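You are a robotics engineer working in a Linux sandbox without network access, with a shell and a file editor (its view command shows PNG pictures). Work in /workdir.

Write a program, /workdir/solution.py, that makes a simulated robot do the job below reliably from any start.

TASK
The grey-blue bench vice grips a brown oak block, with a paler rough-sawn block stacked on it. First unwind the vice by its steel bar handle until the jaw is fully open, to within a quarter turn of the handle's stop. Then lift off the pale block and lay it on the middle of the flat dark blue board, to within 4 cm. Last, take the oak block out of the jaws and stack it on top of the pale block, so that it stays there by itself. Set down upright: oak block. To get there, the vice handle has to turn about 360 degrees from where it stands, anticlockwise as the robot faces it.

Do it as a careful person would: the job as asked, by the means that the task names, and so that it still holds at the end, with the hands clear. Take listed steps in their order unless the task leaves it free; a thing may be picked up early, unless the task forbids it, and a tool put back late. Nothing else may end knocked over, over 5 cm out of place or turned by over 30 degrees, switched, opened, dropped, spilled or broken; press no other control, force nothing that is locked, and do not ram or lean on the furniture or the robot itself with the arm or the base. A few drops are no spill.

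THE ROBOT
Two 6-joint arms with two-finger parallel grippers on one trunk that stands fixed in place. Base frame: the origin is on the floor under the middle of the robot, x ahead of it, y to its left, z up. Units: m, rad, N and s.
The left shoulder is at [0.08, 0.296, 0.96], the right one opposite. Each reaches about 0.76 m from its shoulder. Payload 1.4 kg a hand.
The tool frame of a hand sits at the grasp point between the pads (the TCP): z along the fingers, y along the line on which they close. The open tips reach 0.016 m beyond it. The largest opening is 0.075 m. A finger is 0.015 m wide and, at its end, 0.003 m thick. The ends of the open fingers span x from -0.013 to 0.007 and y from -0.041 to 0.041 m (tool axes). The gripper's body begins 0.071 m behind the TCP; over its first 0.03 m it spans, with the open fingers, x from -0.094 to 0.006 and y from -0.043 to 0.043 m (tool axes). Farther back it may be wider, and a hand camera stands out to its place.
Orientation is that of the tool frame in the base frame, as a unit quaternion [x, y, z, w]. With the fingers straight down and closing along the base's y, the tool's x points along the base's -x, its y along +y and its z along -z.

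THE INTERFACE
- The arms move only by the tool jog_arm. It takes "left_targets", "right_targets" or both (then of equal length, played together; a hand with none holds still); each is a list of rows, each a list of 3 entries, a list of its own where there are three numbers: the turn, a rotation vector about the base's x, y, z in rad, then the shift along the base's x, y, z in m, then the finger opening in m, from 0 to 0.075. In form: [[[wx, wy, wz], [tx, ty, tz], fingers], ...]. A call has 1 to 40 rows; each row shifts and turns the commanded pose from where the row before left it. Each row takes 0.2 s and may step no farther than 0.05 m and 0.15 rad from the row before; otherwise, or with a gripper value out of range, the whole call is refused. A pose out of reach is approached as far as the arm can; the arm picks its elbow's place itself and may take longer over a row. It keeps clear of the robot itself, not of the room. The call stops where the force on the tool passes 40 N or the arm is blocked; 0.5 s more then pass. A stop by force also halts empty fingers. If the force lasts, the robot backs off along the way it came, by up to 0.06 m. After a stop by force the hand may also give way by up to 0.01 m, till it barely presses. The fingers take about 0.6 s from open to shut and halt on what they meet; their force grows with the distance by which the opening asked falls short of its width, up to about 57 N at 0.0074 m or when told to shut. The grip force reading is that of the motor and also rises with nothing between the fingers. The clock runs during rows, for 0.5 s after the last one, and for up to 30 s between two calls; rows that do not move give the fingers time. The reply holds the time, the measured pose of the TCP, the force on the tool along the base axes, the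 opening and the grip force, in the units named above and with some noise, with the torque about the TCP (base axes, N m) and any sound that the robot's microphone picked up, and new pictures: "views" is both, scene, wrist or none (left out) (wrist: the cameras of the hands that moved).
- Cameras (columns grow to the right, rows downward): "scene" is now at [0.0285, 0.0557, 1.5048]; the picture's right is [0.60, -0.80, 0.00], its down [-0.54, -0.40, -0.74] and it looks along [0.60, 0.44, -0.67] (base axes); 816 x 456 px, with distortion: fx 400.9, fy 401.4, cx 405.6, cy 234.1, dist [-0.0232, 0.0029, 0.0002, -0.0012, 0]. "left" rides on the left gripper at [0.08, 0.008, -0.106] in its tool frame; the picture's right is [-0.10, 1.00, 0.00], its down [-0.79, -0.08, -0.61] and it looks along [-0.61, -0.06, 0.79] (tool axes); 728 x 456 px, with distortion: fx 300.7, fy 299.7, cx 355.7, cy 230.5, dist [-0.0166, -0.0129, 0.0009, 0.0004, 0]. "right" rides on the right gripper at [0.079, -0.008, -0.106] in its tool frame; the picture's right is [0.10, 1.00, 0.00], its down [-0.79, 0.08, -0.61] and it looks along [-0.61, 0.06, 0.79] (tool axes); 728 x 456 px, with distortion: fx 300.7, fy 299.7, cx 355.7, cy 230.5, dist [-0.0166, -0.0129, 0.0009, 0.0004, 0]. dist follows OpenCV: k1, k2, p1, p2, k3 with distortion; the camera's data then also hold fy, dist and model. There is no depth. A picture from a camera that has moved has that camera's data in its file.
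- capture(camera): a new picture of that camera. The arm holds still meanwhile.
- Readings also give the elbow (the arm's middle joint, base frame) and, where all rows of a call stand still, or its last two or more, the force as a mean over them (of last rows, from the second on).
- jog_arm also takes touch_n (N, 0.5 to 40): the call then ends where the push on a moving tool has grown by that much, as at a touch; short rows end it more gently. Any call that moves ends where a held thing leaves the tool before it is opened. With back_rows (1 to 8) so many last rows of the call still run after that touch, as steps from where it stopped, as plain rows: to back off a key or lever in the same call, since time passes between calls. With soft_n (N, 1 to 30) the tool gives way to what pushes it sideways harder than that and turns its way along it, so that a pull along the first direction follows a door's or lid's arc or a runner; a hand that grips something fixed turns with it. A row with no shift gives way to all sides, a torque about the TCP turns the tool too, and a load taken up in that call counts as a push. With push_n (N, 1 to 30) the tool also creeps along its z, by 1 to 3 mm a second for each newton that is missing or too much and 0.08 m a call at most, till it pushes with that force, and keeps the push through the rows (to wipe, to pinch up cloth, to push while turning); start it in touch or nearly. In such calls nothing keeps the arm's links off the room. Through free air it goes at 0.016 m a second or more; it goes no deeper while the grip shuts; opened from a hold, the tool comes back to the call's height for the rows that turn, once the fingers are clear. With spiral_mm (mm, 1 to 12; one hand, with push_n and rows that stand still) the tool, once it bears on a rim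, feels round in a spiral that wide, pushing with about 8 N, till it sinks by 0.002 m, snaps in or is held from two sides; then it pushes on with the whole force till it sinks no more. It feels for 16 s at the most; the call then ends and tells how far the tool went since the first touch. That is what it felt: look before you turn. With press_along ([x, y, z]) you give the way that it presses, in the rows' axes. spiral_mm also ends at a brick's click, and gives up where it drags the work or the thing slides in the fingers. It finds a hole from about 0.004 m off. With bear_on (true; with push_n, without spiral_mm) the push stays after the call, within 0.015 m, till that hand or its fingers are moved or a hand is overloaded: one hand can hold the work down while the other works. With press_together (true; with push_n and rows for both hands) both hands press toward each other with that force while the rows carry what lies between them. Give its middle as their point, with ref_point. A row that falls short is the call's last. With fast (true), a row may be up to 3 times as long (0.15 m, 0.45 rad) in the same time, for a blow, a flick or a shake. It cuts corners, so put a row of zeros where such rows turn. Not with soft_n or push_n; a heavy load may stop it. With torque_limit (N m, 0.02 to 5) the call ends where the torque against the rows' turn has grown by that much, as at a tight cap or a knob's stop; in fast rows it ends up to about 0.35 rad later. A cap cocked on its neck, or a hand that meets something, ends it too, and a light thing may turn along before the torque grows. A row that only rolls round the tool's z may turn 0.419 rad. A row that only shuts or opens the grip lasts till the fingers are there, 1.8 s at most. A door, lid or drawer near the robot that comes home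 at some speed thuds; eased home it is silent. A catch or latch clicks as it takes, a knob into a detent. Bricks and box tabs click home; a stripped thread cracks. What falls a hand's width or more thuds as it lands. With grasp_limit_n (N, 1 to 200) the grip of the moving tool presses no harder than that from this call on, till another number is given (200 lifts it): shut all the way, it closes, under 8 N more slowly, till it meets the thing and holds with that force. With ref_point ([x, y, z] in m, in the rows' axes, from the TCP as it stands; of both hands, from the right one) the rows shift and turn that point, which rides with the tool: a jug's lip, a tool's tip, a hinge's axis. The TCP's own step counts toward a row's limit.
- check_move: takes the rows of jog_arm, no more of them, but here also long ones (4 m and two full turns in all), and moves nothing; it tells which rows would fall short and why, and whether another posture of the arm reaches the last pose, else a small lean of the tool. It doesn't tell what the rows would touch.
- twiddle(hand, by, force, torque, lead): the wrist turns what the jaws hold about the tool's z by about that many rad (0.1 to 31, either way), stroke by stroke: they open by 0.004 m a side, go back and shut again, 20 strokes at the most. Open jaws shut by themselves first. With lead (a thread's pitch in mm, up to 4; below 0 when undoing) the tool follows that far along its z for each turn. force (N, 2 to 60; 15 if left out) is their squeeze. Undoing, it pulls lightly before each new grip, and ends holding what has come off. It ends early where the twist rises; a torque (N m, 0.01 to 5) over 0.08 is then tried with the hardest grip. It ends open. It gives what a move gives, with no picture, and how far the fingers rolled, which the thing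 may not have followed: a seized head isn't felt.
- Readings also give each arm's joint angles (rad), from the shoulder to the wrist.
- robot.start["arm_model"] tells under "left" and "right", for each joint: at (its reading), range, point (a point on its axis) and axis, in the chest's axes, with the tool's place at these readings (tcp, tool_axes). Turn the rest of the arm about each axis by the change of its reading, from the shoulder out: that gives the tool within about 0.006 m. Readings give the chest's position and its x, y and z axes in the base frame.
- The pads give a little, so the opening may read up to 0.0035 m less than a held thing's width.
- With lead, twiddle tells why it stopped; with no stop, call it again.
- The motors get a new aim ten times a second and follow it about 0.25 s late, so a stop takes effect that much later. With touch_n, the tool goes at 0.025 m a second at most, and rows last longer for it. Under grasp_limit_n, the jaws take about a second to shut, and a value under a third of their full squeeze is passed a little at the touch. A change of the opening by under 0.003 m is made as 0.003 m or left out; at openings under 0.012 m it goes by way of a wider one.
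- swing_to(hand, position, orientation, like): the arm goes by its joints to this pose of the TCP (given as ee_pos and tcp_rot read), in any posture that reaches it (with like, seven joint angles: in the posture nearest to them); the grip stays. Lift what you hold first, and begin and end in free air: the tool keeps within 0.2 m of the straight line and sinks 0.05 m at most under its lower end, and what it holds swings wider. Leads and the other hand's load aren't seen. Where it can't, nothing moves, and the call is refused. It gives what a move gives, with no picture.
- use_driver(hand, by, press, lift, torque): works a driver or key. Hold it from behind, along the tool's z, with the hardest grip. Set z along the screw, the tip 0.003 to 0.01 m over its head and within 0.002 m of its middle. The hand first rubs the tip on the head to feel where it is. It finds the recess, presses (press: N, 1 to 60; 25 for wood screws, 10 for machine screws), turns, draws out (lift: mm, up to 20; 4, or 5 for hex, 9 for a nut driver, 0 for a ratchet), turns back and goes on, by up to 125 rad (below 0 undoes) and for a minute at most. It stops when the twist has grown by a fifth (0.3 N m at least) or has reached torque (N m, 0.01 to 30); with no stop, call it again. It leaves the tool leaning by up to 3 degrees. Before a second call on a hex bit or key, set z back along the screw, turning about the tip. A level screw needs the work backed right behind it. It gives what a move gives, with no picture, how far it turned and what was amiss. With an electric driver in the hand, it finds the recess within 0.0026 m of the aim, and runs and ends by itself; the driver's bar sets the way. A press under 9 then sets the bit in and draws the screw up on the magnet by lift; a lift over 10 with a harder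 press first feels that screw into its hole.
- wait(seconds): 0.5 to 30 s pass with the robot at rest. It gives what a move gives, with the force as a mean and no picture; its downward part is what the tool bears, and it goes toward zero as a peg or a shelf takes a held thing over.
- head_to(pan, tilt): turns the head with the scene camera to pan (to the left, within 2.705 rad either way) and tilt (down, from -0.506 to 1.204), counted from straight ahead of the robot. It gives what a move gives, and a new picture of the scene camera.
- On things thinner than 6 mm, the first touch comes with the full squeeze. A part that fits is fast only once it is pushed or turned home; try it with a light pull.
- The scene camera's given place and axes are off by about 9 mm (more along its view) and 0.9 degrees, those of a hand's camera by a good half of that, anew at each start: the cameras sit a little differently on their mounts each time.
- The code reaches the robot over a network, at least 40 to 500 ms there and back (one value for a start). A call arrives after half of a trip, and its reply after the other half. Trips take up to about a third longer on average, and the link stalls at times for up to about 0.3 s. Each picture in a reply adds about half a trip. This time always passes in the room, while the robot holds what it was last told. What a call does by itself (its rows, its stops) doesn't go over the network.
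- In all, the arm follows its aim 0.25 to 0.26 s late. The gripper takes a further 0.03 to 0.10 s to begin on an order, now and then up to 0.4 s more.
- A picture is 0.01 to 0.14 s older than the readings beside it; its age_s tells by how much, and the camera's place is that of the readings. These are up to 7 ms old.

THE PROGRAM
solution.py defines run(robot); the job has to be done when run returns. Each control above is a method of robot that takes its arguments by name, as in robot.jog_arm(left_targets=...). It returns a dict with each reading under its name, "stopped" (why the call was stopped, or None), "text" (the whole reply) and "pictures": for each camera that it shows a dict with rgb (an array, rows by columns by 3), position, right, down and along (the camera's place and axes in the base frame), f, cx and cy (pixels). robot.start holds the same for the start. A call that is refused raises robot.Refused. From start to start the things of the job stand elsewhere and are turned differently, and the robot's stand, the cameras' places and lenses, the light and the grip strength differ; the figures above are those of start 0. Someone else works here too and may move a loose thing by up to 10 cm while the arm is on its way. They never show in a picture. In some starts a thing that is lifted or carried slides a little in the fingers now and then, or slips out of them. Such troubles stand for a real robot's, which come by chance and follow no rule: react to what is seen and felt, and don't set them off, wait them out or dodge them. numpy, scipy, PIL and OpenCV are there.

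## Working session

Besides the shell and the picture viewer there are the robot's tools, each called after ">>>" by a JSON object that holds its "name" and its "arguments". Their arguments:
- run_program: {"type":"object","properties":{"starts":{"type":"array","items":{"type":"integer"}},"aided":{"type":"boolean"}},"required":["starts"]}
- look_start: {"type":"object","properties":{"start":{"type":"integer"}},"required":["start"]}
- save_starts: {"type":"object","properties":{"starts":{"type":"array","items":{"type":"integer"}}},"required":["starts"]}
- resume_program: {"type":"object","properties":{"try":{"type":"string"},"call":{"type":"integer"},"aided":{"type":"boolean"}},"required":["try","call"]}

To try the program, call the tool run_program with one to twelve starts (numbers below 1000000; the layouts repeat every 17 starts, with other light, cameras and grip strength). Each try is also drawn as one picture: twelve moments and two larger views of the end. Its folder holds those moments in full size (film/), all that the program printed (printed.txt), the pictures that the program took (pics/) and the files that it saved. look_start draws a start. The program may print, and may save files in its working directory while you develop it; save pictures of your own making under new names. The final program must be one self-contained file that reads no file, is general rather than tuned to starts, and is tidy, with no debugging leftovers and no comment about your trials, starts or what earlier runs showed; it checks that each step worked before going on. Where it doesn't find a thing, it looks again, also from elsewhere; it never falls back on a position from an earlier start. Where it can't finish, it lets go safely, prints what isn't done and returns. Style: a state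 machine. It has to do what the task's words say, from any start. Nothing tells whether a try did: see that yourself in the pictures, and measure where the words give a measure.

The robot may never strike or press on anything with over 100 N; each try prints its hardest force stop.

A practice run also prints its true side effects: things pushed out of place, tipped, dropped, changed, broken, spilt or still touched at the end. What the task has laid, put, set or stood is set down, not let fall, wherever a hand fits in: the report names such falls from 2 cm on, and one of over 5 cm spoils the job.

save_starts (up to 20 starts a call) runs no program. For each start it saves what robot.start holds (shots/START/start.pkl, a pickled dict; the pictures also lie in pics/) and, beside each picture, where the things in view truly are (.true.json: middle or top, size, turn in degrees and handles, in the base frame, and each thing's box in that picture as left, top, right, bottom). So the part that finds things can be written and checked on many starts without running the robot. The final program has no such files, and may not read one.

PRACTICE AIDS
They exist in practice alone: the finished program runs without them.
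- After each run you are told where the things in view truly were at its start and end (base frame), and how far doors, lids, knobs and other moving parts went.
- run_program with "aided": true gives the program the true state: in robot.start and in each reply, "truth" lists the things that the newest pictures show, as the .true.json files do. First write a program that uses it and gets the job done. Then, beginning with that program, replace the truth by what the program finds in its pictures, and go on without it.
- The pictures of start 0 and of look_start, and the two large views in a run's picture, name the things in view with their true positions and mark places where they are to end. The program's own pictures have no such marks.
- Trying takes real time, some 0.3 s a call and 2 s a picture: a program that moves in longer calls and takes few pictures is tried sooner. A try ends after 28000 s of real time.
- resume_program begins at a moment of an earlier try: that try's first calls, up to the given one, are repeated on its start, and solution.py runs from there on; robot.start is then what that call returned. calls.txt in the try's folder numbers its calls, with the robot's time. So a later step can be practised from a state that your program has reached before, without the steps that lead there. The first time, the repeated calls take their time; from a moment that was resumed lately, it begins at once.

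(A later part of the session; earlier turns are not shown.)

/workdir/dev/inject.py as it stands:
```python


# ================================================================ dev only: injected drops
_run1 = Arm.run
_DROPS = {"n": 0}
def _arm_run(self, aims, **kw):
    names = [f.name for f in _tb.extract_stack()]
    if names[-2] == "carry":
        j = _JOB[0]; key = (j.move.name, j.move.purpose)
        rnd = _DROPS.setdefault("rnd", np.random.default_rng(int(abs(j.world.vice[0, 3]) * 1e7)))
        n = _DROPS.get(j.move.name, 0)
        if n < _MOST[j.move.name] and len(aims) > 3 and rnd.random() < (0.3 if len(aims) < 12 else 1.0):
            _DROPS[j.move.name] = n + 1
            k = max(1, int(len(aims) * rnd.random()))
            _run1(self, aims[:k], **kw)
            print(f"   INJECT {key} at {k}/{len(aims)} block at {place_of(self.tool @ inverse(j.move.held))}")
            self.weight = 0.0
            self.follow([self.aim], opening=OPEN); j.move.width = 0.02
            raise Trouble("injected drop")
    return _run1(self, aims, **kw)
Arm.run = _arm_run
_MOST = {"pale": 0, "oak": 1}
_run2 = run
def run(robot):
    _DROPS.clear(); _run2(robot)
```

>>> {"name": "run_program", "arguments": {"starts": [62,65,66,67,68,69], "aided": true}}

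```text
start 62: the program ran to its end; ended at 938 s after 171 calls; force stops 0; side effects: vice block tipped; picture: runs/015_start62/film.png
truly, at the start (base frame, m): vice handle middle [0.561, 0.037, 0.955], turned to 360.2 degrees (shut 0.0, open 2000.0); rough sawn block middle [0.665, 0.142, 1.052], turned 135.0 degrees; door blank offcut middle [0.641, 0.419, 0.909], turned -164.0 degrees; oak block middle [0.666, 0.142, 0.995], turned 135.0 degrees; hinge cup mark middle [0.652, 0.38, 0.918], slid to 0.0 (shut 0.0, open 0.012); disc sander stop button middle [0.496, 0.618, 0.955], slid to -0.0 (shut 0.0, open 0.003); vice jaw middle [0.617, 0.094, 0.975], slid to 0.009 (shut 0.0, open 0.05)
truly, at the end (base frame, m): vice handle middle [0.554, 0.031, 0.955], turned to 0.8 degrees (shut 0.0, open 2000.0); rough sawn block middle [0.544, 0.505, 0.931], turned 114.0 degrees; door blank offcut middle [0.641, 0.419, 0.909], turned -164.0 degrees; oak block middle [0.387, 0.547, 0.922], turned -116.0 degrees; sanding disc middle [0.367, 0.791, 1.07], turned to 0.0 degrees (shut 0.0, open 360.0); disc sander start button middle [0.471, 0.643, 0.955], slid to -0.0 (shut 0.0, open 0.003); disc sander stop button middle [0.496, 0.618, 0.955], slid to -0.0 (shut 0.0, open 0.003); extractor blast gate middle [0.559, 0.796, 1.2], slid to 0.0 (shut 0.0, open 0.085)
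truly, parts that move: vice handle turns from 0 (shut) to 2000 (open) degrees: 360.2 at the start, -0 to 360.2 on the way, 0.8 at the end; hinge cup mark slides from 0 (shut) to 12 (open) mm: 0 at the start, 0 to 0 on the way, 0 at the end; disc sander stop button slides from 0 (shut) to 3 (open) mm: -0 at the start, -0 to -0 on the way, -0 at the end; vice jaw slides from 0 (shut) to 50 (open) mm: 9 at the start, -0 to 9 on the way, 0 at the end; sanding disc turns from 0 (shut) to 360 (open) degrees: 0 at the start, 0 to 0 on the way, 0 at the end; extractor blast gate slides from 0 (shut) to 85 (open) mm: 0 at the start, 0 to 0 on the way, 0 at the end; disc sander start button slides from 0 (shut) to 3 (open) mm: -0 at the start, -0 to -0 on the way, -0 at the end
                                                                                                                                                                                                                                                                                                                                                                                                                                                                                                                                                                                                                                                                                                                                                                                                                                                                                                                                                                                                                                                                                                                                                                                                                                                                                                                                                                                                                                                                                                                                                                                                                                                                                    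                                                                                                                                                                                                                                                                                                                                                                                                                                                                                                                                                          STATES SUR UNW UNW UNW ASS PIC CAR PLA ASS PIC CAR PLA ASS PIC CAR REC ASS PIC CAR PLA ASS REC ASS REC ASS REC ASS REC ASS REC ASS REC ASS REC ASS REC ASS GIV | troubles: ['injected drop', 'the oak piece is not to be seen', 'the oak piece is not to be seen', 'the oak piece is not to be seen', 'the oak piece is not to be seen'] 10 | done: 1

start 65: the program ran to its end; ended at 299 s after 123 calls; force stops 0; side effects: none; picture: runs/015_start65/film.png
truly, at the start (base frame, m): vice handle middle [0.49, 0.108, 0.955], turned to 360.2 degrees (shut 0.0, open 2000.0); rough sawn block middle [0.594, 0.212, 1.052], turned 135.0 degrees; door blank offcut middle [0.641, 0.559, 0.909], turned 179.0 degrees; oak block middle [0.595, 0.213, 0.995], turned 135.0 degrees; vice jaw middle [0.546, 0.165, 0.975], slid to 0.009 (shut 0.0, open 0.05); hinge cup mark middle [0.64, 0.519, 0.918], slid to 0.0 (shut 0.0, open 0.012); disc sander stop button middle [0.426, 0.689, 0.955], slid to -0.0 (shut 0.0, open 0.003); disc sander start button middle [0.4, 0.714, 0.955], slid to -0.0 (shut 0.0, open 0.003)
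truly, at the end (base frame, m): vice handle middle [0.484, 0.102, 0.955], turned to 3.7 degrees (shut 0.0, open 2000.0); rough sawn block middle [0.644, 0.563, 0.941], turned 102.0 degrees; door blank offcut middle [0.641, 0.559, 0.909], turned 179.0 degrees; oak block middle [0.651, 0.567, 0.999], turned -168.0 degrees; sanding disc middle [0.296, 0.862, 1.07], turned to 0.0 degrees (shut 0.0, open 360.0); disc sander start button middle [0.4, 0.714, 0.955], slid to -0.0 (shut 0.0, open 0.003); disc sander stop button middle [0.426, 0.689, 0.955], slid to -0.0 (shut 0.0, open 0.003); extractor blast gate middle [0.489, 0.867, 1.2], slid to 0.0 (shut 0.0, open 0.085)
truly, parts that move: vice handle turns from 0 (shut) to 2000 (open) degrees: 360.2 at the start, -0 to 360.2 on the way, 3.7 at the end; vice jaw slides from 0 (shut) to 50 (open) mm: 9 at the start, -0 to 9 on the way, 0.1 at the end; hinge cup mark slides from 0 (shut) to 12 (open) mm: 0 at the start, 0 to 0 on the way, 0 at the end; disc sander stop button slides from 0 (shut) to 3 (open) mm: -0 at the start, -0 to -0 on the way, -0 at the end; disc sander start button slides from 0 (shut) to 3 (open) mm: -0 at the start, -0 to -0 on the way, -0 at the end; sanding disc turns from 0 (shut) to 360 (open) degrees: 0 at the start, 0 to 0 on the way, 0 at the end; extractor blast gate slides from 0 (shut) to 85 (open) mm: 0 at the start, 0 to 0 on the way, 0 at the end; cover caps drawer slides from 0 (shut) to 130 (open) mm: -0 at the start, -0 to -0 on the way, -0 at the end
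                                                                                                                                                                                                                                                                                                                                                                                                                                                                                                                                                                                                                                                                                                                                                                                                                                                                                                                                                                                                                                                                                                                                                                                                                                                                                                                                                                                                                                                                                                                                                                                                                                                                                                                                                                                                                                                                                                                                                                                                                                                                                                                                                                                                                                                                                                                                                                                                                                                               STATES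 SUR UNW UNW UNW ASS PIC CAR PLA ASS PIC CAR PLA ASS PIC CAR REC ASS PIC CAR PLA ASS | troubles: ['injected drop'] 1 | done: 2

start 66: the program ran to its end; ended at 342 s after 134 calls; force stops 0; side effects: none; picture: runs/015_start66/film.png
truly, at the start (base frame, m): vice handle middle [0.631, -0.104, 0.955], turned to 360.2 degrees (shut 0.0, open 2000.0); rough sawn block middle [0.736, 0.0, 1.052], turned 135.0 degrees; door blank offcut middle [0.749, 0.319, 0.909], turned 115.0 degrees; oak block middle [0.736, 0.001, 0.995], turned 135.0 degrees; disc sander start button middle [0.542, 0.502, 0.955], slid to -0.0 (shut 0.0, open 0.003); disc sander stop button middle [0.567, 0.477, 0.955], slid to -0.0 (shut 0.0, open 0.003); vice jaw middle [0.688, -0.048, 0.975], slid to 0.009 (shut 0.0, open 0.05); hinge cup mark middle [0.712, 0.302, 0.918], slid to 0.0 (shut 0.0, open 0.012)
truly, at the end (base frame, m): vice handle middle [0.625, -0.11, 0.955], turned to 1.5 degrees (shut 0.0, open 2000.0); rough sawn block middle [0.751, 0.32, 0.941], turned 95.0 degrees; door blank offcut middle [0.749, 0.319, 0.909], turned 115.0 degrees; oak block middle [0.748, 0.319, 0.999], turned -174.0 degrees; sanding disc middle [0.438, 0.65, 1.07], turned to 0.0 degrees (shut 0.0, open 360.0); extractor blast gate middle [0.63, 0.655, 1.2], slid to 0.0 (shut 0.0, open 0.085); disc sander start button middle [0.542, 0.502, 0.955], slid to -0.0 (shut 0.0, open 0.003)
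truly, parts that move: vice handle turns from 0 (shut) to 2000 (open) degrees: 360.2 at the start, -0 to 360.2 on the way, 1.5 at the end; disc sander start button slides from 0 (shut) to 3 (open) mm: -0 at the start, -0 to -0 on the way, -0 at the end; disc sander stop button slides from 0 (shut) to 3 (open) mm: -0 at the start, -0 to -0 on the way, -0 at the end; vice jaw slides from 0 (shut) to 50 (open) mm: 9 at the start, -0 to 9 on the way, 0 at the end; hinge cup mark slides from 0 (shut) to 12 (open) mm: 0 at the start, 0 to 0 on the way, 0 at the end; sanding disc turns from 0 (shut) to 360 (open) degrees: 0 at the start, 0 to 0 on the way, 0 at the end; extractor blast gate slides from 0 (shut) to 85 (open) mm: 0 at the start, 0 to 0 on the way, 0 at the end
                                                                                                                                                                                                                                                                                                                                                                                                                                                                                                                                                                                                                                                                                                                                                                                                                                                                                                                                                                                                                                                                                                                                                                                                                                                                                                                                                                                                                                                                                                                                                                                                                                                                                    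                                                                                                                                                                                                                                                                                                                                                                                                                                                                                                                                                                                                                                                                                                                                                                           STATES SUR UNW UNW UNW ASS PIC CAR PLA ASS PIC CAR PLA ASS PIC CAR REC ASS PIC CAR PLA ASS | troubles: ['injected drop'] 1 | done: 2

start 67: the program ran to its end; ended at 352 s after 127 calls; force stops 0; side effects: none; picture: runs/015_start67/film.png
truly, at the start (base frame, m): vice handle middle [0.49, 0.108, 0.955], turned to 360.2 degrees (shut 0.0, open 2000.0); rough sawn block middle [0.594, 0.212, 1.052], turned 135.0 degrees; door blank offcut middle [0.711, 0.482, 0.909], turned 100.0 degrees; oak block middle [0.595, 0.213, 0.995], turned 135.0 degrees; vice jaw middle [0.546, 0.165, 0.975], slid to 0.009 (shut 0.0, open 0.05); hinge cup mark middle [0.672, 0.476, 0.918], slid to 0.0 (shut 0.0, open 0.012); disc sander stop button middle [0.426, 0.689, 0.955], slid to -0.0 (shut 0.0, open 0.003); disc sander start button middle [0.4, 0.714, 0.955], slid to -0.0 (shut 0.0, open 0.003)
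truly, at the end (base frame, m): vice handle middle [0.484, 0.102, 0.955], turned to 1.2 degrees (shut 0.0, open 2000.0); rough sawn block middle [0.716, 0.49, 0.941], turned 97.0 degrees; door blank offcut middle [0.711, 0.482, 0.909], turned 100.0 degrees; oak block middle [0.72, 0.491, 0.999], turned -173.0 degrees; sanding disc middle [0.296, 0.862, 1.07], turned to 0.0 degrees (shut 0.0, open 360.0); disc sander start button middle [0.4, 0.714, 0.955], slid to -0.0 (shut 0.0, open 0.003); disc sander stop button middle [0.426, 0.689, 0.955], slid to -0.0 (shut 0.0, open 0.003); extractor blast gate middle [0.489, 0.867, 1.2], slid to 0.0 (shut 0.0, open 0.085)
truly, parts that move: vice handle turns from 0 (shut) to 2000 (open) degrees: 360.2 at the start, -0 to 360.2 on the way, 1.2 at the end; vice jaw slides from 0 (shut) to 50 (open) mm: 9 at the start, -0 to 9 on the way, 0 at the end; hinge cup mark slides from 0 (shut) to 12 (open) mm: 0 at the start, 0 to 0 on the way, 0 at the end; disc sander stop button slides from 0 (shut) to 3 (open) mm: -0 at the start, -0 to -0 on the way, -0 at the end; disc sander start button slides from 0 (shut) to 3 (open) mm: -0 at the start, -0 to -0 on the way, -0 at the end; sanding disc turns from 0 (shut) to 360 (open) degrees: 0 at the start, 0 to 0 on the way, 0 at the end; extractor blast gate slides from 0 (shut) to 85 (open) mm: 0 at the start, 0 to 0 on the way, 0 at the end; cover caps drawer slides from 0 (shut) to 130 (open) mm: -0 at the start, -0 to -0 on the way, -0 at the end
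                                                                                                                                                                                                                                                                                                                                                                                                                                                                                                                                                                                                                                                                                                                                                                                                                                                                                                                                                                                                                                                                                                                                                                                                                                                                                                                                                                                                                                                                                                                                                                                                                                                                                                                                                                                                                                                                                                                                                                                                                                                                                                                                                                                                                                                                                                                                                                                                                                                               STATES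 SUR UNW UNW UNW ASS PIC CAR PLA ASS PIC CAR PLA ASS PIC CAR REC ASS PIC CAR PLA ASS | troubles: ['injected drop'] 1 | done: 2

start 68: the program ran to its end; ended at 343 s after 123 calls; force stops 0; side effects: none; picture: runs/015_start68/film.png
truly, at the start (base frame, m): vice handle middle [0.455, 0.073, 0.955], turned to 360.2 degrees (shut 0.0, open 2000.0); rough sawn block middle [0.559, 0.177, 1.052], turned 135.0 degrees; door blank offcut middle [0.625, 0.434, 0.909], turned 172.0 degrees; oak block middle [0.56, 0.178, 0.995], turned 135.0 degrees; vice jaw middle [0.511, 0.129, 0.975], slid to 0.009 (shut 0.0, open 0.05); hinge cup mark middle [0.619, 0.395, 0.918], slid to 0.0 (shut 0.0, open 0.012)
truly, at the end (base frame, m): vice handle middle [0.448, 0.066, 0.955], turned to 1.0 degrees (shut 0.0, open 2000.0); rough sawn block middle [0.632, 0.439, 0.941], turned 91.0 degrees; door blank offcut middle [0.625, 0.434, 0.909], turned 172.0 degrees; oak block middle [0.631, 0.437, 0.999], turned -179.0 degrees; sanding disc middle [0.261, 0.827, 1.07], turned to 0.0 degrees (shut 0.0, open 360.0); extractor blast gate middle [0.453, 0.832, 1.2], slid to 0.0 (shut 0.0, open 0.085); disc sander start button middle [0.365, 0.679, 0.955], slid to -0.0 (shut 0.0, open 0.003); disc sander stop button middle [0.39, 0.653, 0.955], slid to -0.0 (shut 0.0, open 0.003)
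truly, parts that move: vice handle turns from 0 (shut) to 2000 (open) degrees: 360.2 at the start, -0 to 360.2 on the way, 1 at the end; vice jaw slides from 0 (shut) to 50 (open) mm: 9 at the start, -0 to 9 on the way, 0 at the end; hinge cup mark slides from 0 (shut) to 12 (open) mm: 0 at the start, 0 to 0 on the way, 0 at the end; sanding disc turns from 0 (shut) to 360 (open) degrees: 0 at the start, 0 to 0 on the way, 0 at the end; extractor blast gate slides from 0 (shut) to 85 (open) mm: 0 at the start, 0 to 0 on the way, 0 at the end; disc sander start button slides from 0 (shut) to 3 (open) mm: -0 at the start, -0 to -0 on the way, -0 at the end; disc sander stop button slides from 0 (shut) to 3 (open) mm: -0 at the start, -0 to -0 on the way, -0 at the end; chip extractor start button slides from 0 (shut) to 3 (open) mm: -0 at the start, -0 to -0 on the way, -0 at the end
                                                                                                                                                                                                                                                                                                                                                                                                                                                                                                                                                                                                                                                                                                                                                                                                                                                                                                                                                                                                                                                                                                                                                                                                                                                                                                                                                                                                                                                                                                                                                                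                                                                                                                                                                                                                                                                                                                                                                                                                                                                                                                                                                                                                                                                                                                                                                                                                                              STATES SUR UNW UNW UNW ASS PIC CAR PLA ASS PIC CAR PLA ASS PIC CAR REC ASS PIC REC ASS PIC CAR PLA ASS | troubles: ['injected drop', 'the oak block is not where it was'] 2 | done: 2

start 69: the program ran to its end; ended at 429 s after 184 calls; force stops 0; side effects: none; picture: runs/015_start69/film.png
truly, at the start (base frame, m): vice handle middle [0.49, 0.037, 0.955], turned to 360.2 degrees (shut 0.0, open 2000.0); rough sawn block middle [0.594, 0.142, 1.052], turned 135.0 degrees; door blank offcut middle [0.649, 0.505, 0.909], turned -145.0 degrees; oak block middle [0.595, 0.142, 0.995], turned 135.0 degrees; vice jaw middle [0.546, 0.094, 0.975], slid to 0.009 (shut 0.0, open 0.05); disc sander stop button middle [0.426, 0.618, 0.955], slid to -0.0 (shut 0.0, open 0.003); hinge cup mark middle [0.672, 0.472, 0.918], slid to 0.0 (shut 0.0, open 0.012)
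truly, at the end (base frame, m): vice handle middle [0.484, 0.031, 0.955], turned to 1.0 degrees (shut 0.0, open 2000.0); rough sawn block middle [0.647, 0.517, 0.941], turned 102.0 degrees; door blank offcut middle [0.649, 0.505, 0.909], turned -145.0 degrees; oak block middle [0.644, 0.517, 0.999], turned -168.0 degrees; sanding disc middle [0.296, 0.791, 1.07], turned to 0.0 degrees (shut 0.0, open 360.0); extractor blast gate middle [0.489, 0.796, 1.2], slid to 0.0 (shut 0.0, open 0.085); disc sander start button middle [0.4, 0.643, 0.955], slid to -0.0 (shut 0.0, open 0.003); disc sander stop button middle [0.426, 0.618, 0.955], slid to -0.0 (shut 0.0, open 0.003)
truly, parts that move: vice handle turns from 0 (shut) to 2000 (open) degrees: 360.2 at the start, -0 to 360.2 on the way, 1 at the end; vice jaw slides from 0 (shut) to 50 (open) mm: 9 at the start, -0 to 9 on the way, 0 at the end; disc sander stop button slides from 0 (shut) to 3 (open) mm: -0 at the start, -0 to -0 on the way, -0 at the end; hinge cup mark slides from 0 (shut) to 12 (open) mm: 0 at the start, 0 to 0 on the way, 0 at the end; sanding disc turns from 0 (shut) to 360 (open) degrees: 0 at the start, 0 to 0 on the way, 0 at the end; extractor blast gate slides from 0 (shut) to 85 (open) mm: 0 at the start, 0 to 0 on the way, 0 at the end; disc sander start button slides from 0 (shut) to 3 (open) mm: -0 at the start, -0 to -0 on the way, -0 at the end; cover caps drawer slides from 0 (shut) to 130 (open) mm: -0 at the start, -0 to -0 on the way, -0 at the end
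                                                                                                                                                                                                                                                                                                                                                                                                                                                                                                                                                                                                                                                                                                                                                                                                                                                                                                                                                                                                                                                                                                                                                                                                                                                                                                                                                                                                                                                                                                                                                                                                                                                                                                                                                                                                                                                                                                                                                                                                                                                                                                                                                                                                                                                                                                                                                                                                                                               STATES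 SUR UNW UNW UNW ASS PIC CAR PLA ASS PIC CAR PLA ASS PIC CAR REC ASS PIC CAR PLA ASS PIC CAR PLA ASS | troubles: ['injected drop'] 1 | done: 2
```

```bash
cd /workdir; ls; ls tries 2>/dev/null | tail -20; wc -l src/*; cat dev/build.sh; cat dev/show.py
```

```text
dev
pics
runs
shots
solution.py
src
start0
  161 src/1_geom.py
  134 src/2_shapes.py
  311 src/3_vision.py
  183 src/4_world.py
  178 src/5_arm.py
  298 src/6_plan.py
  375 src/7_job.py
 1640 total
#!/bin/bash
# build.sh [final]
cd /workdir/src; cat $(ls [0-9]_*.py) > /workdir/dev/sol.py
if [ "$1" = final ]; then cp /workdir/dev/sol.py /workdir/solution.py; elif [ "$1" = dev ]; then cat /workdir/dev/sol.py /workdir/dev/harness.py > /workdir/solution.py; elif [ "$1" = drop ]; then cat /workdir/dev/sol.py /workdir/dev/harness.py /workdir/dev/inject.py > /workdir/solution.py; fi
import sys,glob,re
n,st=(sys.argv[1].split('_')+['*'])[:2]; n=int(n); a=int(sys.argv[2]) if len(sys.argv)>2 else 0; b=int(sys.argv[3]) if len(sys.argv)>3 else 10**6
f=glob.glob(f'/workdir/runs/{n:03d}_start{st}/printed.txt')[0]; k=0; prev=''; pend=[]
def flush():
    global pend
    if pend:
        best=sorted(pend,key=lambda l:-float(l.split('merit=')[1])); print(best[0]+(f'  (+{len(pend)-1} next {[l.split("merit=")[1] for l in best[1:3]]})' if len(pend)>1 else ''))
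    pend=[]
for l in open(f):
    l=l.rstrip(); m=re.match(r'  #(\d+)',l)
    if m: k=int(m[1])
    if not a<=k<=b: continue
    l=re.sub(r'(?<=\d)\.(?=[ \]])','',l); l=re.sub(r'\s+',' ',l).replace('[ ','[').replace(' ]',']').replace('jog_arm ','').replace('-0 ','0 ').replace('-0]','0]')
    l=re.sub(r'(\d\.\d{3})\d',r'\1',l)
    if l.startswith(' fit') and (' search ' in l or 'find_vice' in l):
        if pend and pend[0].split()[1:4]!=l.split()[1:4] and 'find_vice' not in l: flush()
        pend.append(l); continue
    flush()
    if l.startswith(' truth'):
        if l==prev: continue
        prev=l
    if '!!' in l: l=l[:150]
    if 'STATES' in l: l=l[:400]
    if '-v' not in sys.argv and re.match(r' #\d+ ',l): l=re.sub(r' g=\S+| M=\[.*?\]','',l) if 'unwind ' not in l else l
    print(l)
flush()
```

```bash
cd /workdir; cat src/7_job.py
```

```text
# ---------------------------------------------------------------- the job

EXPECTED_TURN, LEAST_TURN = rad(360), rad(300)
WRIST_ROLL = rad(105)
STEPS = ("unwind the vice", "lay the pale block on the board", "stack the oak block on it")
MOST_STEPS, MOST_TROUBLES = 70, 10


class State(Enum):
    SURVEY = auto()
    UNWIND = auto()
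    ASSESS = auto()
    PICK = auto()
    CARRY = auto()
    PLACE = auto()
    RECOVER = auto()
    GIVE_UP = auto()
    END = auto()


class Job:
    """The state machine. Each state checks its own result and names the next state, or raises Trouble."""

    def __init__(self, robot):
        self.link = Link(robot)
        self.arms = [Arm(self.link, side) for side in ARM_BASE]
        self.world = self.turner = self.move = self.busy = self.doubted = None
        self.torque = 1.0
        self.steps_done = 0
        self.troubles = []

    def run(self):
        state = State.SURVEY
        for step in range(MOST_STEPS + 1):
            if step == MOST_STEPS or len(self.troubles) >= MOST_TROUBLES:
                state = State.GIVE_UP
            state = self.step(state)
            if state is State.END:
                break

    def step(self, state):
        try:
            return getattr(self, state.name.lower())()
        except Trouble as trouble:
            self.troubles.append(str(trouble))
            print(f"{state.name.lower()}: {trouble}")
            return State.RECOVER if self.world else State.GIVE_UP

    # ------------------------------------------------------------ states

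    def survey(self):
        """Find the vice, take the arms out of the view and look at the bench."""
        pictures = self.link.readings["pictures"]
        for side in ARM_BASE:
            self.link.find_fingers(side, pictures[side])
        vice = find_vice(self.link.view("scene", pictures["scene"]))
        for pan in (0.0, 0.7, -0.7, 0.3):
            if vice is None:
                vice = find_vice(self.look(pan, 0.75))
        if vice is None:
            raise Trouble("the vice is not to be seen")
        self.world = World(vice)
        self.turner = max(self.arms, key=self.stroke_ease)
        self.share_bias((BENCH_HEIGHT - vice[2, 3]) * UP)
        self.park(*self.arms)
        view = self.face_bench()
        self.world.refit_vice(view)
        self.share_bias((BENCH_HEIGHT - self.world.vice[2, 3]) * UP)
        self.world.locate(view, "board")
        return State.UNWIND

    def unwind(self):
        """One stroke of the handle by its hub; strokes follow each other until the stop is felt."""
        world, arm = self.world, self.turner
        self.travel(arm, self.hub_grip(self.first_roll(), 0.05))
        self.take_bearings(arm)
        roll = self.first_roll()
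        arm.move(self.hub_grip(roll, 0.03))
        arm.settle()
        self.grip(arm, self.hub_grip(roll), HUB_WIDTH)
        before = self.roll_of(arm)
        rolls = np.linspace(roll, -WRIST_ROLL, 2 + int((roll + WRIST_ROLL) / 0.1))[1:]
        stopped = arm.follow([self.hub_grip(to, jaw_travel(roll - to)) for to in rolls], torque_limit=self.torque)
        world.turned += before - self.roll_of(arm)
        self.let_go(0.05)
        if stopped is None and world.turned < 1.5 * EXPECTED_TURN:
            return State.UNWIND
        if stopped is None or "torque" not in stopped:
            raise Trouble(f"the handle's stop was not felt: {stopped}")
        if world.turned < LEAST_TURN:
            self.torque = min(self.torque + 0.5, 2.0)
            raise Trouble(f"the handle stuck after {np.degrees(world.turned):.0f} degrees")
        world.unwound = True
        return State.ASSESS

    def assess(self):
        """With the hands out of the view, see where everything is and choose the next move."""
        world = self.world
        self.park(*self.arms)
        view = self.link.view("scene")
        world.see_bar(view, pose(), rad(np.arange(-45, 46, 5)))
        if world.turned < LEAST_TURN:
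            world.unwound, self.steps_done = False, 0
            return State.UNWIND
        self.steps_done = 1
        for name in [name for name in ("board", "oak", "pale") if not world.locate(view, name)]:
            self.find(name, view)
        stacked = world.in_place("oak")
        laid = world.in_place("pale", -0.004 if stacked else 0.0)
        self.steps_done += laid
        if laid and stacked:
            print("The vice is open, the pale block lies on the board and the oak block stands on it.")
            return State.END
        name, purpose = ("oak", "stack") if laid else ("oak", "aside") if world.oak_in_the_way() else ("pale", "lay")
        self.move = plan_move(world, self.arms, name, purpose)
        if self.move is None:
            raise Trouble(f"no grip on the {name} block gets it to its place")
        return State.PICK

    def pick(self):
        """Go to the block, see that it is still there, grip it and lift it.

        Where the fingers have hardly any room round it, they are lined up once more from just above it.
        """
        world, move, arm = self.world, self.move, self.move.arm
        place = world.places[move.name]
        across = turn_of(place) @ move.held[:3, 1]
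        start = shifted(move.start, across * (across @ place_of(place - move.start @ move.held)))
        stations = [start @ move.standoff]
        if move.width > OPEN - 0.01:
            stations = [shifted(start @ move.held, 0.045 * UP)] * 2
        self.travel(arm, move.start @ move.standoff)
        for station in stations:
            self.take_bearings(arm, move.name)
            arm.move(station)
            arm.settle(min(0.003, (OPEN - move.width) / 3))
        self.grip(arm, start @ move.held, move.width)
        slack = place_of(inverse(start) @ place)[0]
        place = start @ pose((slack, 0, 0))
        if slack > 0.008:
            place = self.draw_out(arm, place)
        move.held = inverse(place) @ arm.tool
        arm.load_point = place_of(inverse(move.held))
        world.fallen.pop(move.name, None)
        self.lift(arm, LIFT)
        return State.CARRY

    def carry(self):
        """Take the block to just over its goal; if what it is to rest on has been moved, follow that."""
        world, move, arm = self.world, self.move, self.move.arm
        merit, corners = carrying_way(world, move, arm.aim @ inverse(move.held))
        if merit < -0.5:
            new_goal(world, self.arms, move)
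            merit, corners = carrying_way(world, move, arm.aim @ inverse(move.held))
        if merit < -0.5:
            raise Trouble(f"there is no free way for the {move.name} block")
        for leg, tolerance in ((corners[:2], 0.008), (corners[2:], 0.003)):
            arm.run(paced(polyline([arm.aim, *(corner @ move.held for corner in leg)], 0.002, 0.01), 0.016, 0.07))
            arm.settle(tolerance)
            self.check_held()
        view, support = self.link.view("scene"), SUPPORTS[move.name]
        self.see_held(view)
        seen = None if move.purpose == "aside" else world.search(view, support, thorough=False)
        if seen is None or apart(seen, world.places[support]) < 0.015:
            return State.PLACE
        world.places[support] = seen
        if support == "pale" and not world.in_place("pale"):
            move.purpose = "aside"
        new_goal(world, self.arms, move)
        return State.CARRY

    def place(self):
        """Line the block up over its goal, set it down, see that it is there and let go."""
        world, move, arm = self.world, self.move, self.move.arm
        for last in (False, False, True):
            hover = shifted(move.goal, LIFT * UP) @ move.held
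            if not arm.sunk:
                arm.move(hover, 0.008)
                arm.settle()
            self.check_held()
            arm.run(polyline([arm.aim, hover, move.goal @ move.held], 0.005, 0.025))
            self.set_down(arm)
            self.see_held(self.link.view("scene"), resting=True)
            near = np.linalg.norm(place_of(move.goal - world.places[move.name])) < 0.015
            if last or (near and (move.purpose == "aside" or world.in_place(move.name, 0.005))):
                break
            self.lift(arm, 0.02)
        self.let_go(move.approach)
        return State.ASSESS

    def recover(self):
        """Carry on once more with a block that is still in the hand; else let go and look again."""
        move = self.move
        if move and move.aloft and move.arm.grips(move.width) and not move.retried:
            move.retried = True
            return State.CARRY
        self.free_hand()
        return State.ASSESS if self.world.unwound else State.UNWIND

    def give_up(self):
        parking = [partial(self.park, arm) for arm in self.arms]
        for action in (self.free_hand, self.free_hand, *parking) if self.world else ():
            try:
                action()
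            except Trouble as trouble:
                print(f"give_up: {trouble}")
        print("Not done: " + "; ".join(STEPS[self.steps_done:]) + ".")
        return State.END

    # ------------------------------------------------------------ looking

    def look(self, pan, tilt):
        reply = self.link.call("head_to", pan=float(pan), tilt=float(np.clip(tilt, 0.0, 1.2)))
        return self.link.view("scene", reply["pictures"]["scene"])

    def face_bench(self, aside=0.0):
        way = apply(self.world.vice, [(0.1, 0.1 + aside, 0.03)])[0] - (0.0, 0.0, 1.5)
        return self.look(np.arctan2(way[1], way[0]), np.arctan2(-way[2], np.hypot(way[0], way[1])))

    def find(self, name, view):
        if self.world.locate(view, name):
            return
        found = any(self.world.locate(self.face_bench(aside), name) for aside in (0.25, -0.25))
        self.face_bench()
        if not found:
            raise Trouble(f"the {name} piece is not to be seen")

    def share_bias(self, shift):
        """Most of the bias comes from the head's camera, and so holds for an arm that has not measured its own."""
        for arm in self.arms:
            if not arm.sighted:
                arm.rebias(np.r_[shift, 0.0, 0.0, 0.0])

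    def take_bearings(self, arm, name=None):
        """Learn from the hand's camera where the hand is among the things, and exactly so beside its target."""
        world, view, read = self.world, self.link.view(arm.side), self.link.tool(arm.side)
        motion = read @ inverse(arm.tool)
        spread = np.repeat([0.012, 0.05], 3)
        whole = fit(view, moved(world.solids(), motion), place_of(read), spread, blurs=(10, 5, 2), tries=12)
        if whole.found < 0.35:
            raise Trouble(f"the {arm.side} hand's camera does not show what is expected")
        motion = whole.motion @ motion
        if name:
            motion = self.see_target(view, motion, name) @ motion
        else:
            world.see_bar(view, motion, rad(np.arange(-40, 41, 2)))
        arm.rebias(step_between(inverse(motion) @ read, read))
        arm.sighted = True
        self.share_bias(arm.bias[:3])

    def see_target(self, view, motion, name):
        """The small motion that fits a block to the hand's picture. A doubt is left to the head's camera to settle."""
        last, others = self.world.places[name], moved(self.world.solids(name), motion)
        look = lambda spread, **search: best_fit(view, [SHAPES[name]], [motion @ last], spread, others, **search)
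        vague = 1 if np.allclose(last, level(last)) else 3
        place, near = look(vague * np.array([0.004, 0.004, 0.003, 0.015, 0.015, 0.03]), tries=4 * vague)
        other, far = look((0.035, 0.035, 0.003, 0.015, 0.015, 0.2), blurs=(12, 6, 2), tries=8)
        doubtful = near.found < 0.62 or (far.found > near.found + 0.08 and apart(place, other) > 0.015)
        if doubtful and (self.doubted is None or apart(self.doubted, last) > 0.01):
            self.doubted = last
            raise Trouble(f"the {name} block is not where it was")
        return near.motion if near.found > 0.55 else pose()

    def see_held(self, view, resting=False):
        """Measure how the block lies in the hand."""
        world, move = self.world, self.move
        guess = move.arm.tool @ inverse(move.held)
        guesses, spread = [guess], (0.01, 0.01, 0.006, 0.04, 0.04, 0.05)
        if resting:
            drop, sight = move.goal[2, 3] - guess[2, 3], place_of(guess) - view.eye
            guesses = [level(shifted(guess, drop * way / way[2])) for way in (UP, sight)]
            guess, spread = guesses[0], (0.008, 0.008, 0.002, 0.02, 0.02, 0.04)
        place, best = best_fit(view, [SHAPES[move.name]], guesses, spread, world.solids(move.name), tries=4)
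        world.places[move.name] = place if best.plausible else guess
        move.held = inverse(world.places[move.name]) @ move.arm.tool

    # ------------------------------------------------------------ moving

    def travel(self, arm, goal):
        others = [solid for other in self.arms if other is not arm for solid in arm_solids(other.side, other.tool)]
        arm.come_to()
        arm.trim = np.zeros(6)
        arm.run(free_way(arm, goal, self.world.obstacles() + others))

    def park(self, *arms):
        for arm in arms:
            if np.abs(arm.joints(arm.aim)[0] - PARKED[arm.side]).max() > 0.15:
                self.travel(arm, arm.at_joints(PARKED[arm.side]))

    def hub_grip(self, roll, back=0.0):
        return self.world.hub() @ pose((-0.007 - back, 0, 0), pointing(0.0, 0.0, roll)) @ pose((0.005, 0, 0))

    def first_roll(self):
        """The roll at which the bar lies between the fingers, with as much as can be of the wrist's range ahead."""
        return WRIST_ROLL - (WRIST_ROLL - np.pi / 2 + self.world.slant) % np.pi

    def roll_of(self, arm):
        turn = turn_of(inverse(self.hub_grip(0.0)) @ arm.tool)
        return np.arctan2(turn[1, 0], turn[0, 0])

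    def stroke_ease(self, arm):
        rolls = np.linspace(-WRIST_ROLL, WRIST_ROLL, 9)
        return arm.joints(np.array([self.hub_grip(roll, back) for roll in rolls for back in (0.0, 0.03)]))[1].min()

    def grip(self, arm, tool, width):
        self.busy = arm
        arm.move(tool, 0.01)
        if np.linalg.norm(place_of(tool - arm.tool)) > 0.02:
            raise Trouble("the open fingers have met something")
        if not arm.settle():
            arm.relax()
        arm.hold(opening=0.0)
        if not arm.grips(width):
            raise Trouble(f"the fingers closed to {arm.width:.3f} m, not to {width:.3f} m")

    def draw_out(self, arm, place):
        """Slide the block part way out of the jaws and grip it nearer to its middle; returns where it then is."""
        held = inverse(place) @ arm.tool
        arm.move(self.move.start @ held, 0.006)
        arm.settle()
        place = flat((*place_of(arm.tool @ inverse(held))[:2], place[2, 3]), heading(self.move.start))
        self.world.places[self.move.name] = place
        arm.relax()
        arm.hold(opening=OPEN)
        self.grip(arm, self.move.start @ self.move.held, self.move.width)
        return place

    def lift(self, arm, height):
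        self.move.aloft = True
        arm.hold(4, weight=WEIGHTS[self.move.name])
        arm.move(shifted(arm.aim, height * UP), 0.006)
        self.check_held()

    def check_held(self):
        if not self.move.arm.grips(self.move.width):
            raise Trouble(f"the {self.move.name} block has left the hand")

    def set_down(self, arm, tries=5):
        """Hand the weight over to what is below, and press lightly until the hand sinks no farther."""
        arm.hold(5, weight=0.0)
        for _ in range(tries):
            height = arm.tool[2, 3]
            arm.move(shifted(arm.aim, -0.008 * UP), 0.004)
            if height - arm.tool[2, 3] < 0.003:
                self.move.aloft = False
                return
        raise Trouble("nothing bears the block")

    def let_go(self, back):
        """Take the strain out of the working arm, open its fingers and draw them straight back."""
        arm = self.busy
        arm.weight = 0.0
        arm.relax()
        arm.hold(opening=OPEN)
        arm.come_to()
        stopped = arm.follow(line(arm.aim, arm.aim @ pose((0, 0, -back)), 0.01))
        if stopped and stopped != "out of reach":
            raise Trouble(f"the {arm.side} hand does not come free: {stopped}")
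        self.busy = None

    def free_hand(self):
        """Set down whatever the working hand still holds, or note that it has fallen, and take the hand back."""
        arm, move = self.busy, self.move
        if move and move.aloft and arm.grips(move.width):
            self.set_down(arm, 25)
        elif move and move.aloft:
            self.world.lose(move.name, place_of(arm.tool @ inverse(move.held)))
            move.aloft = False
        if arm:
            self.let_go(move.approach if self.world.unwound else 0.05)


def run(robot):
    Job(robot).run()
```

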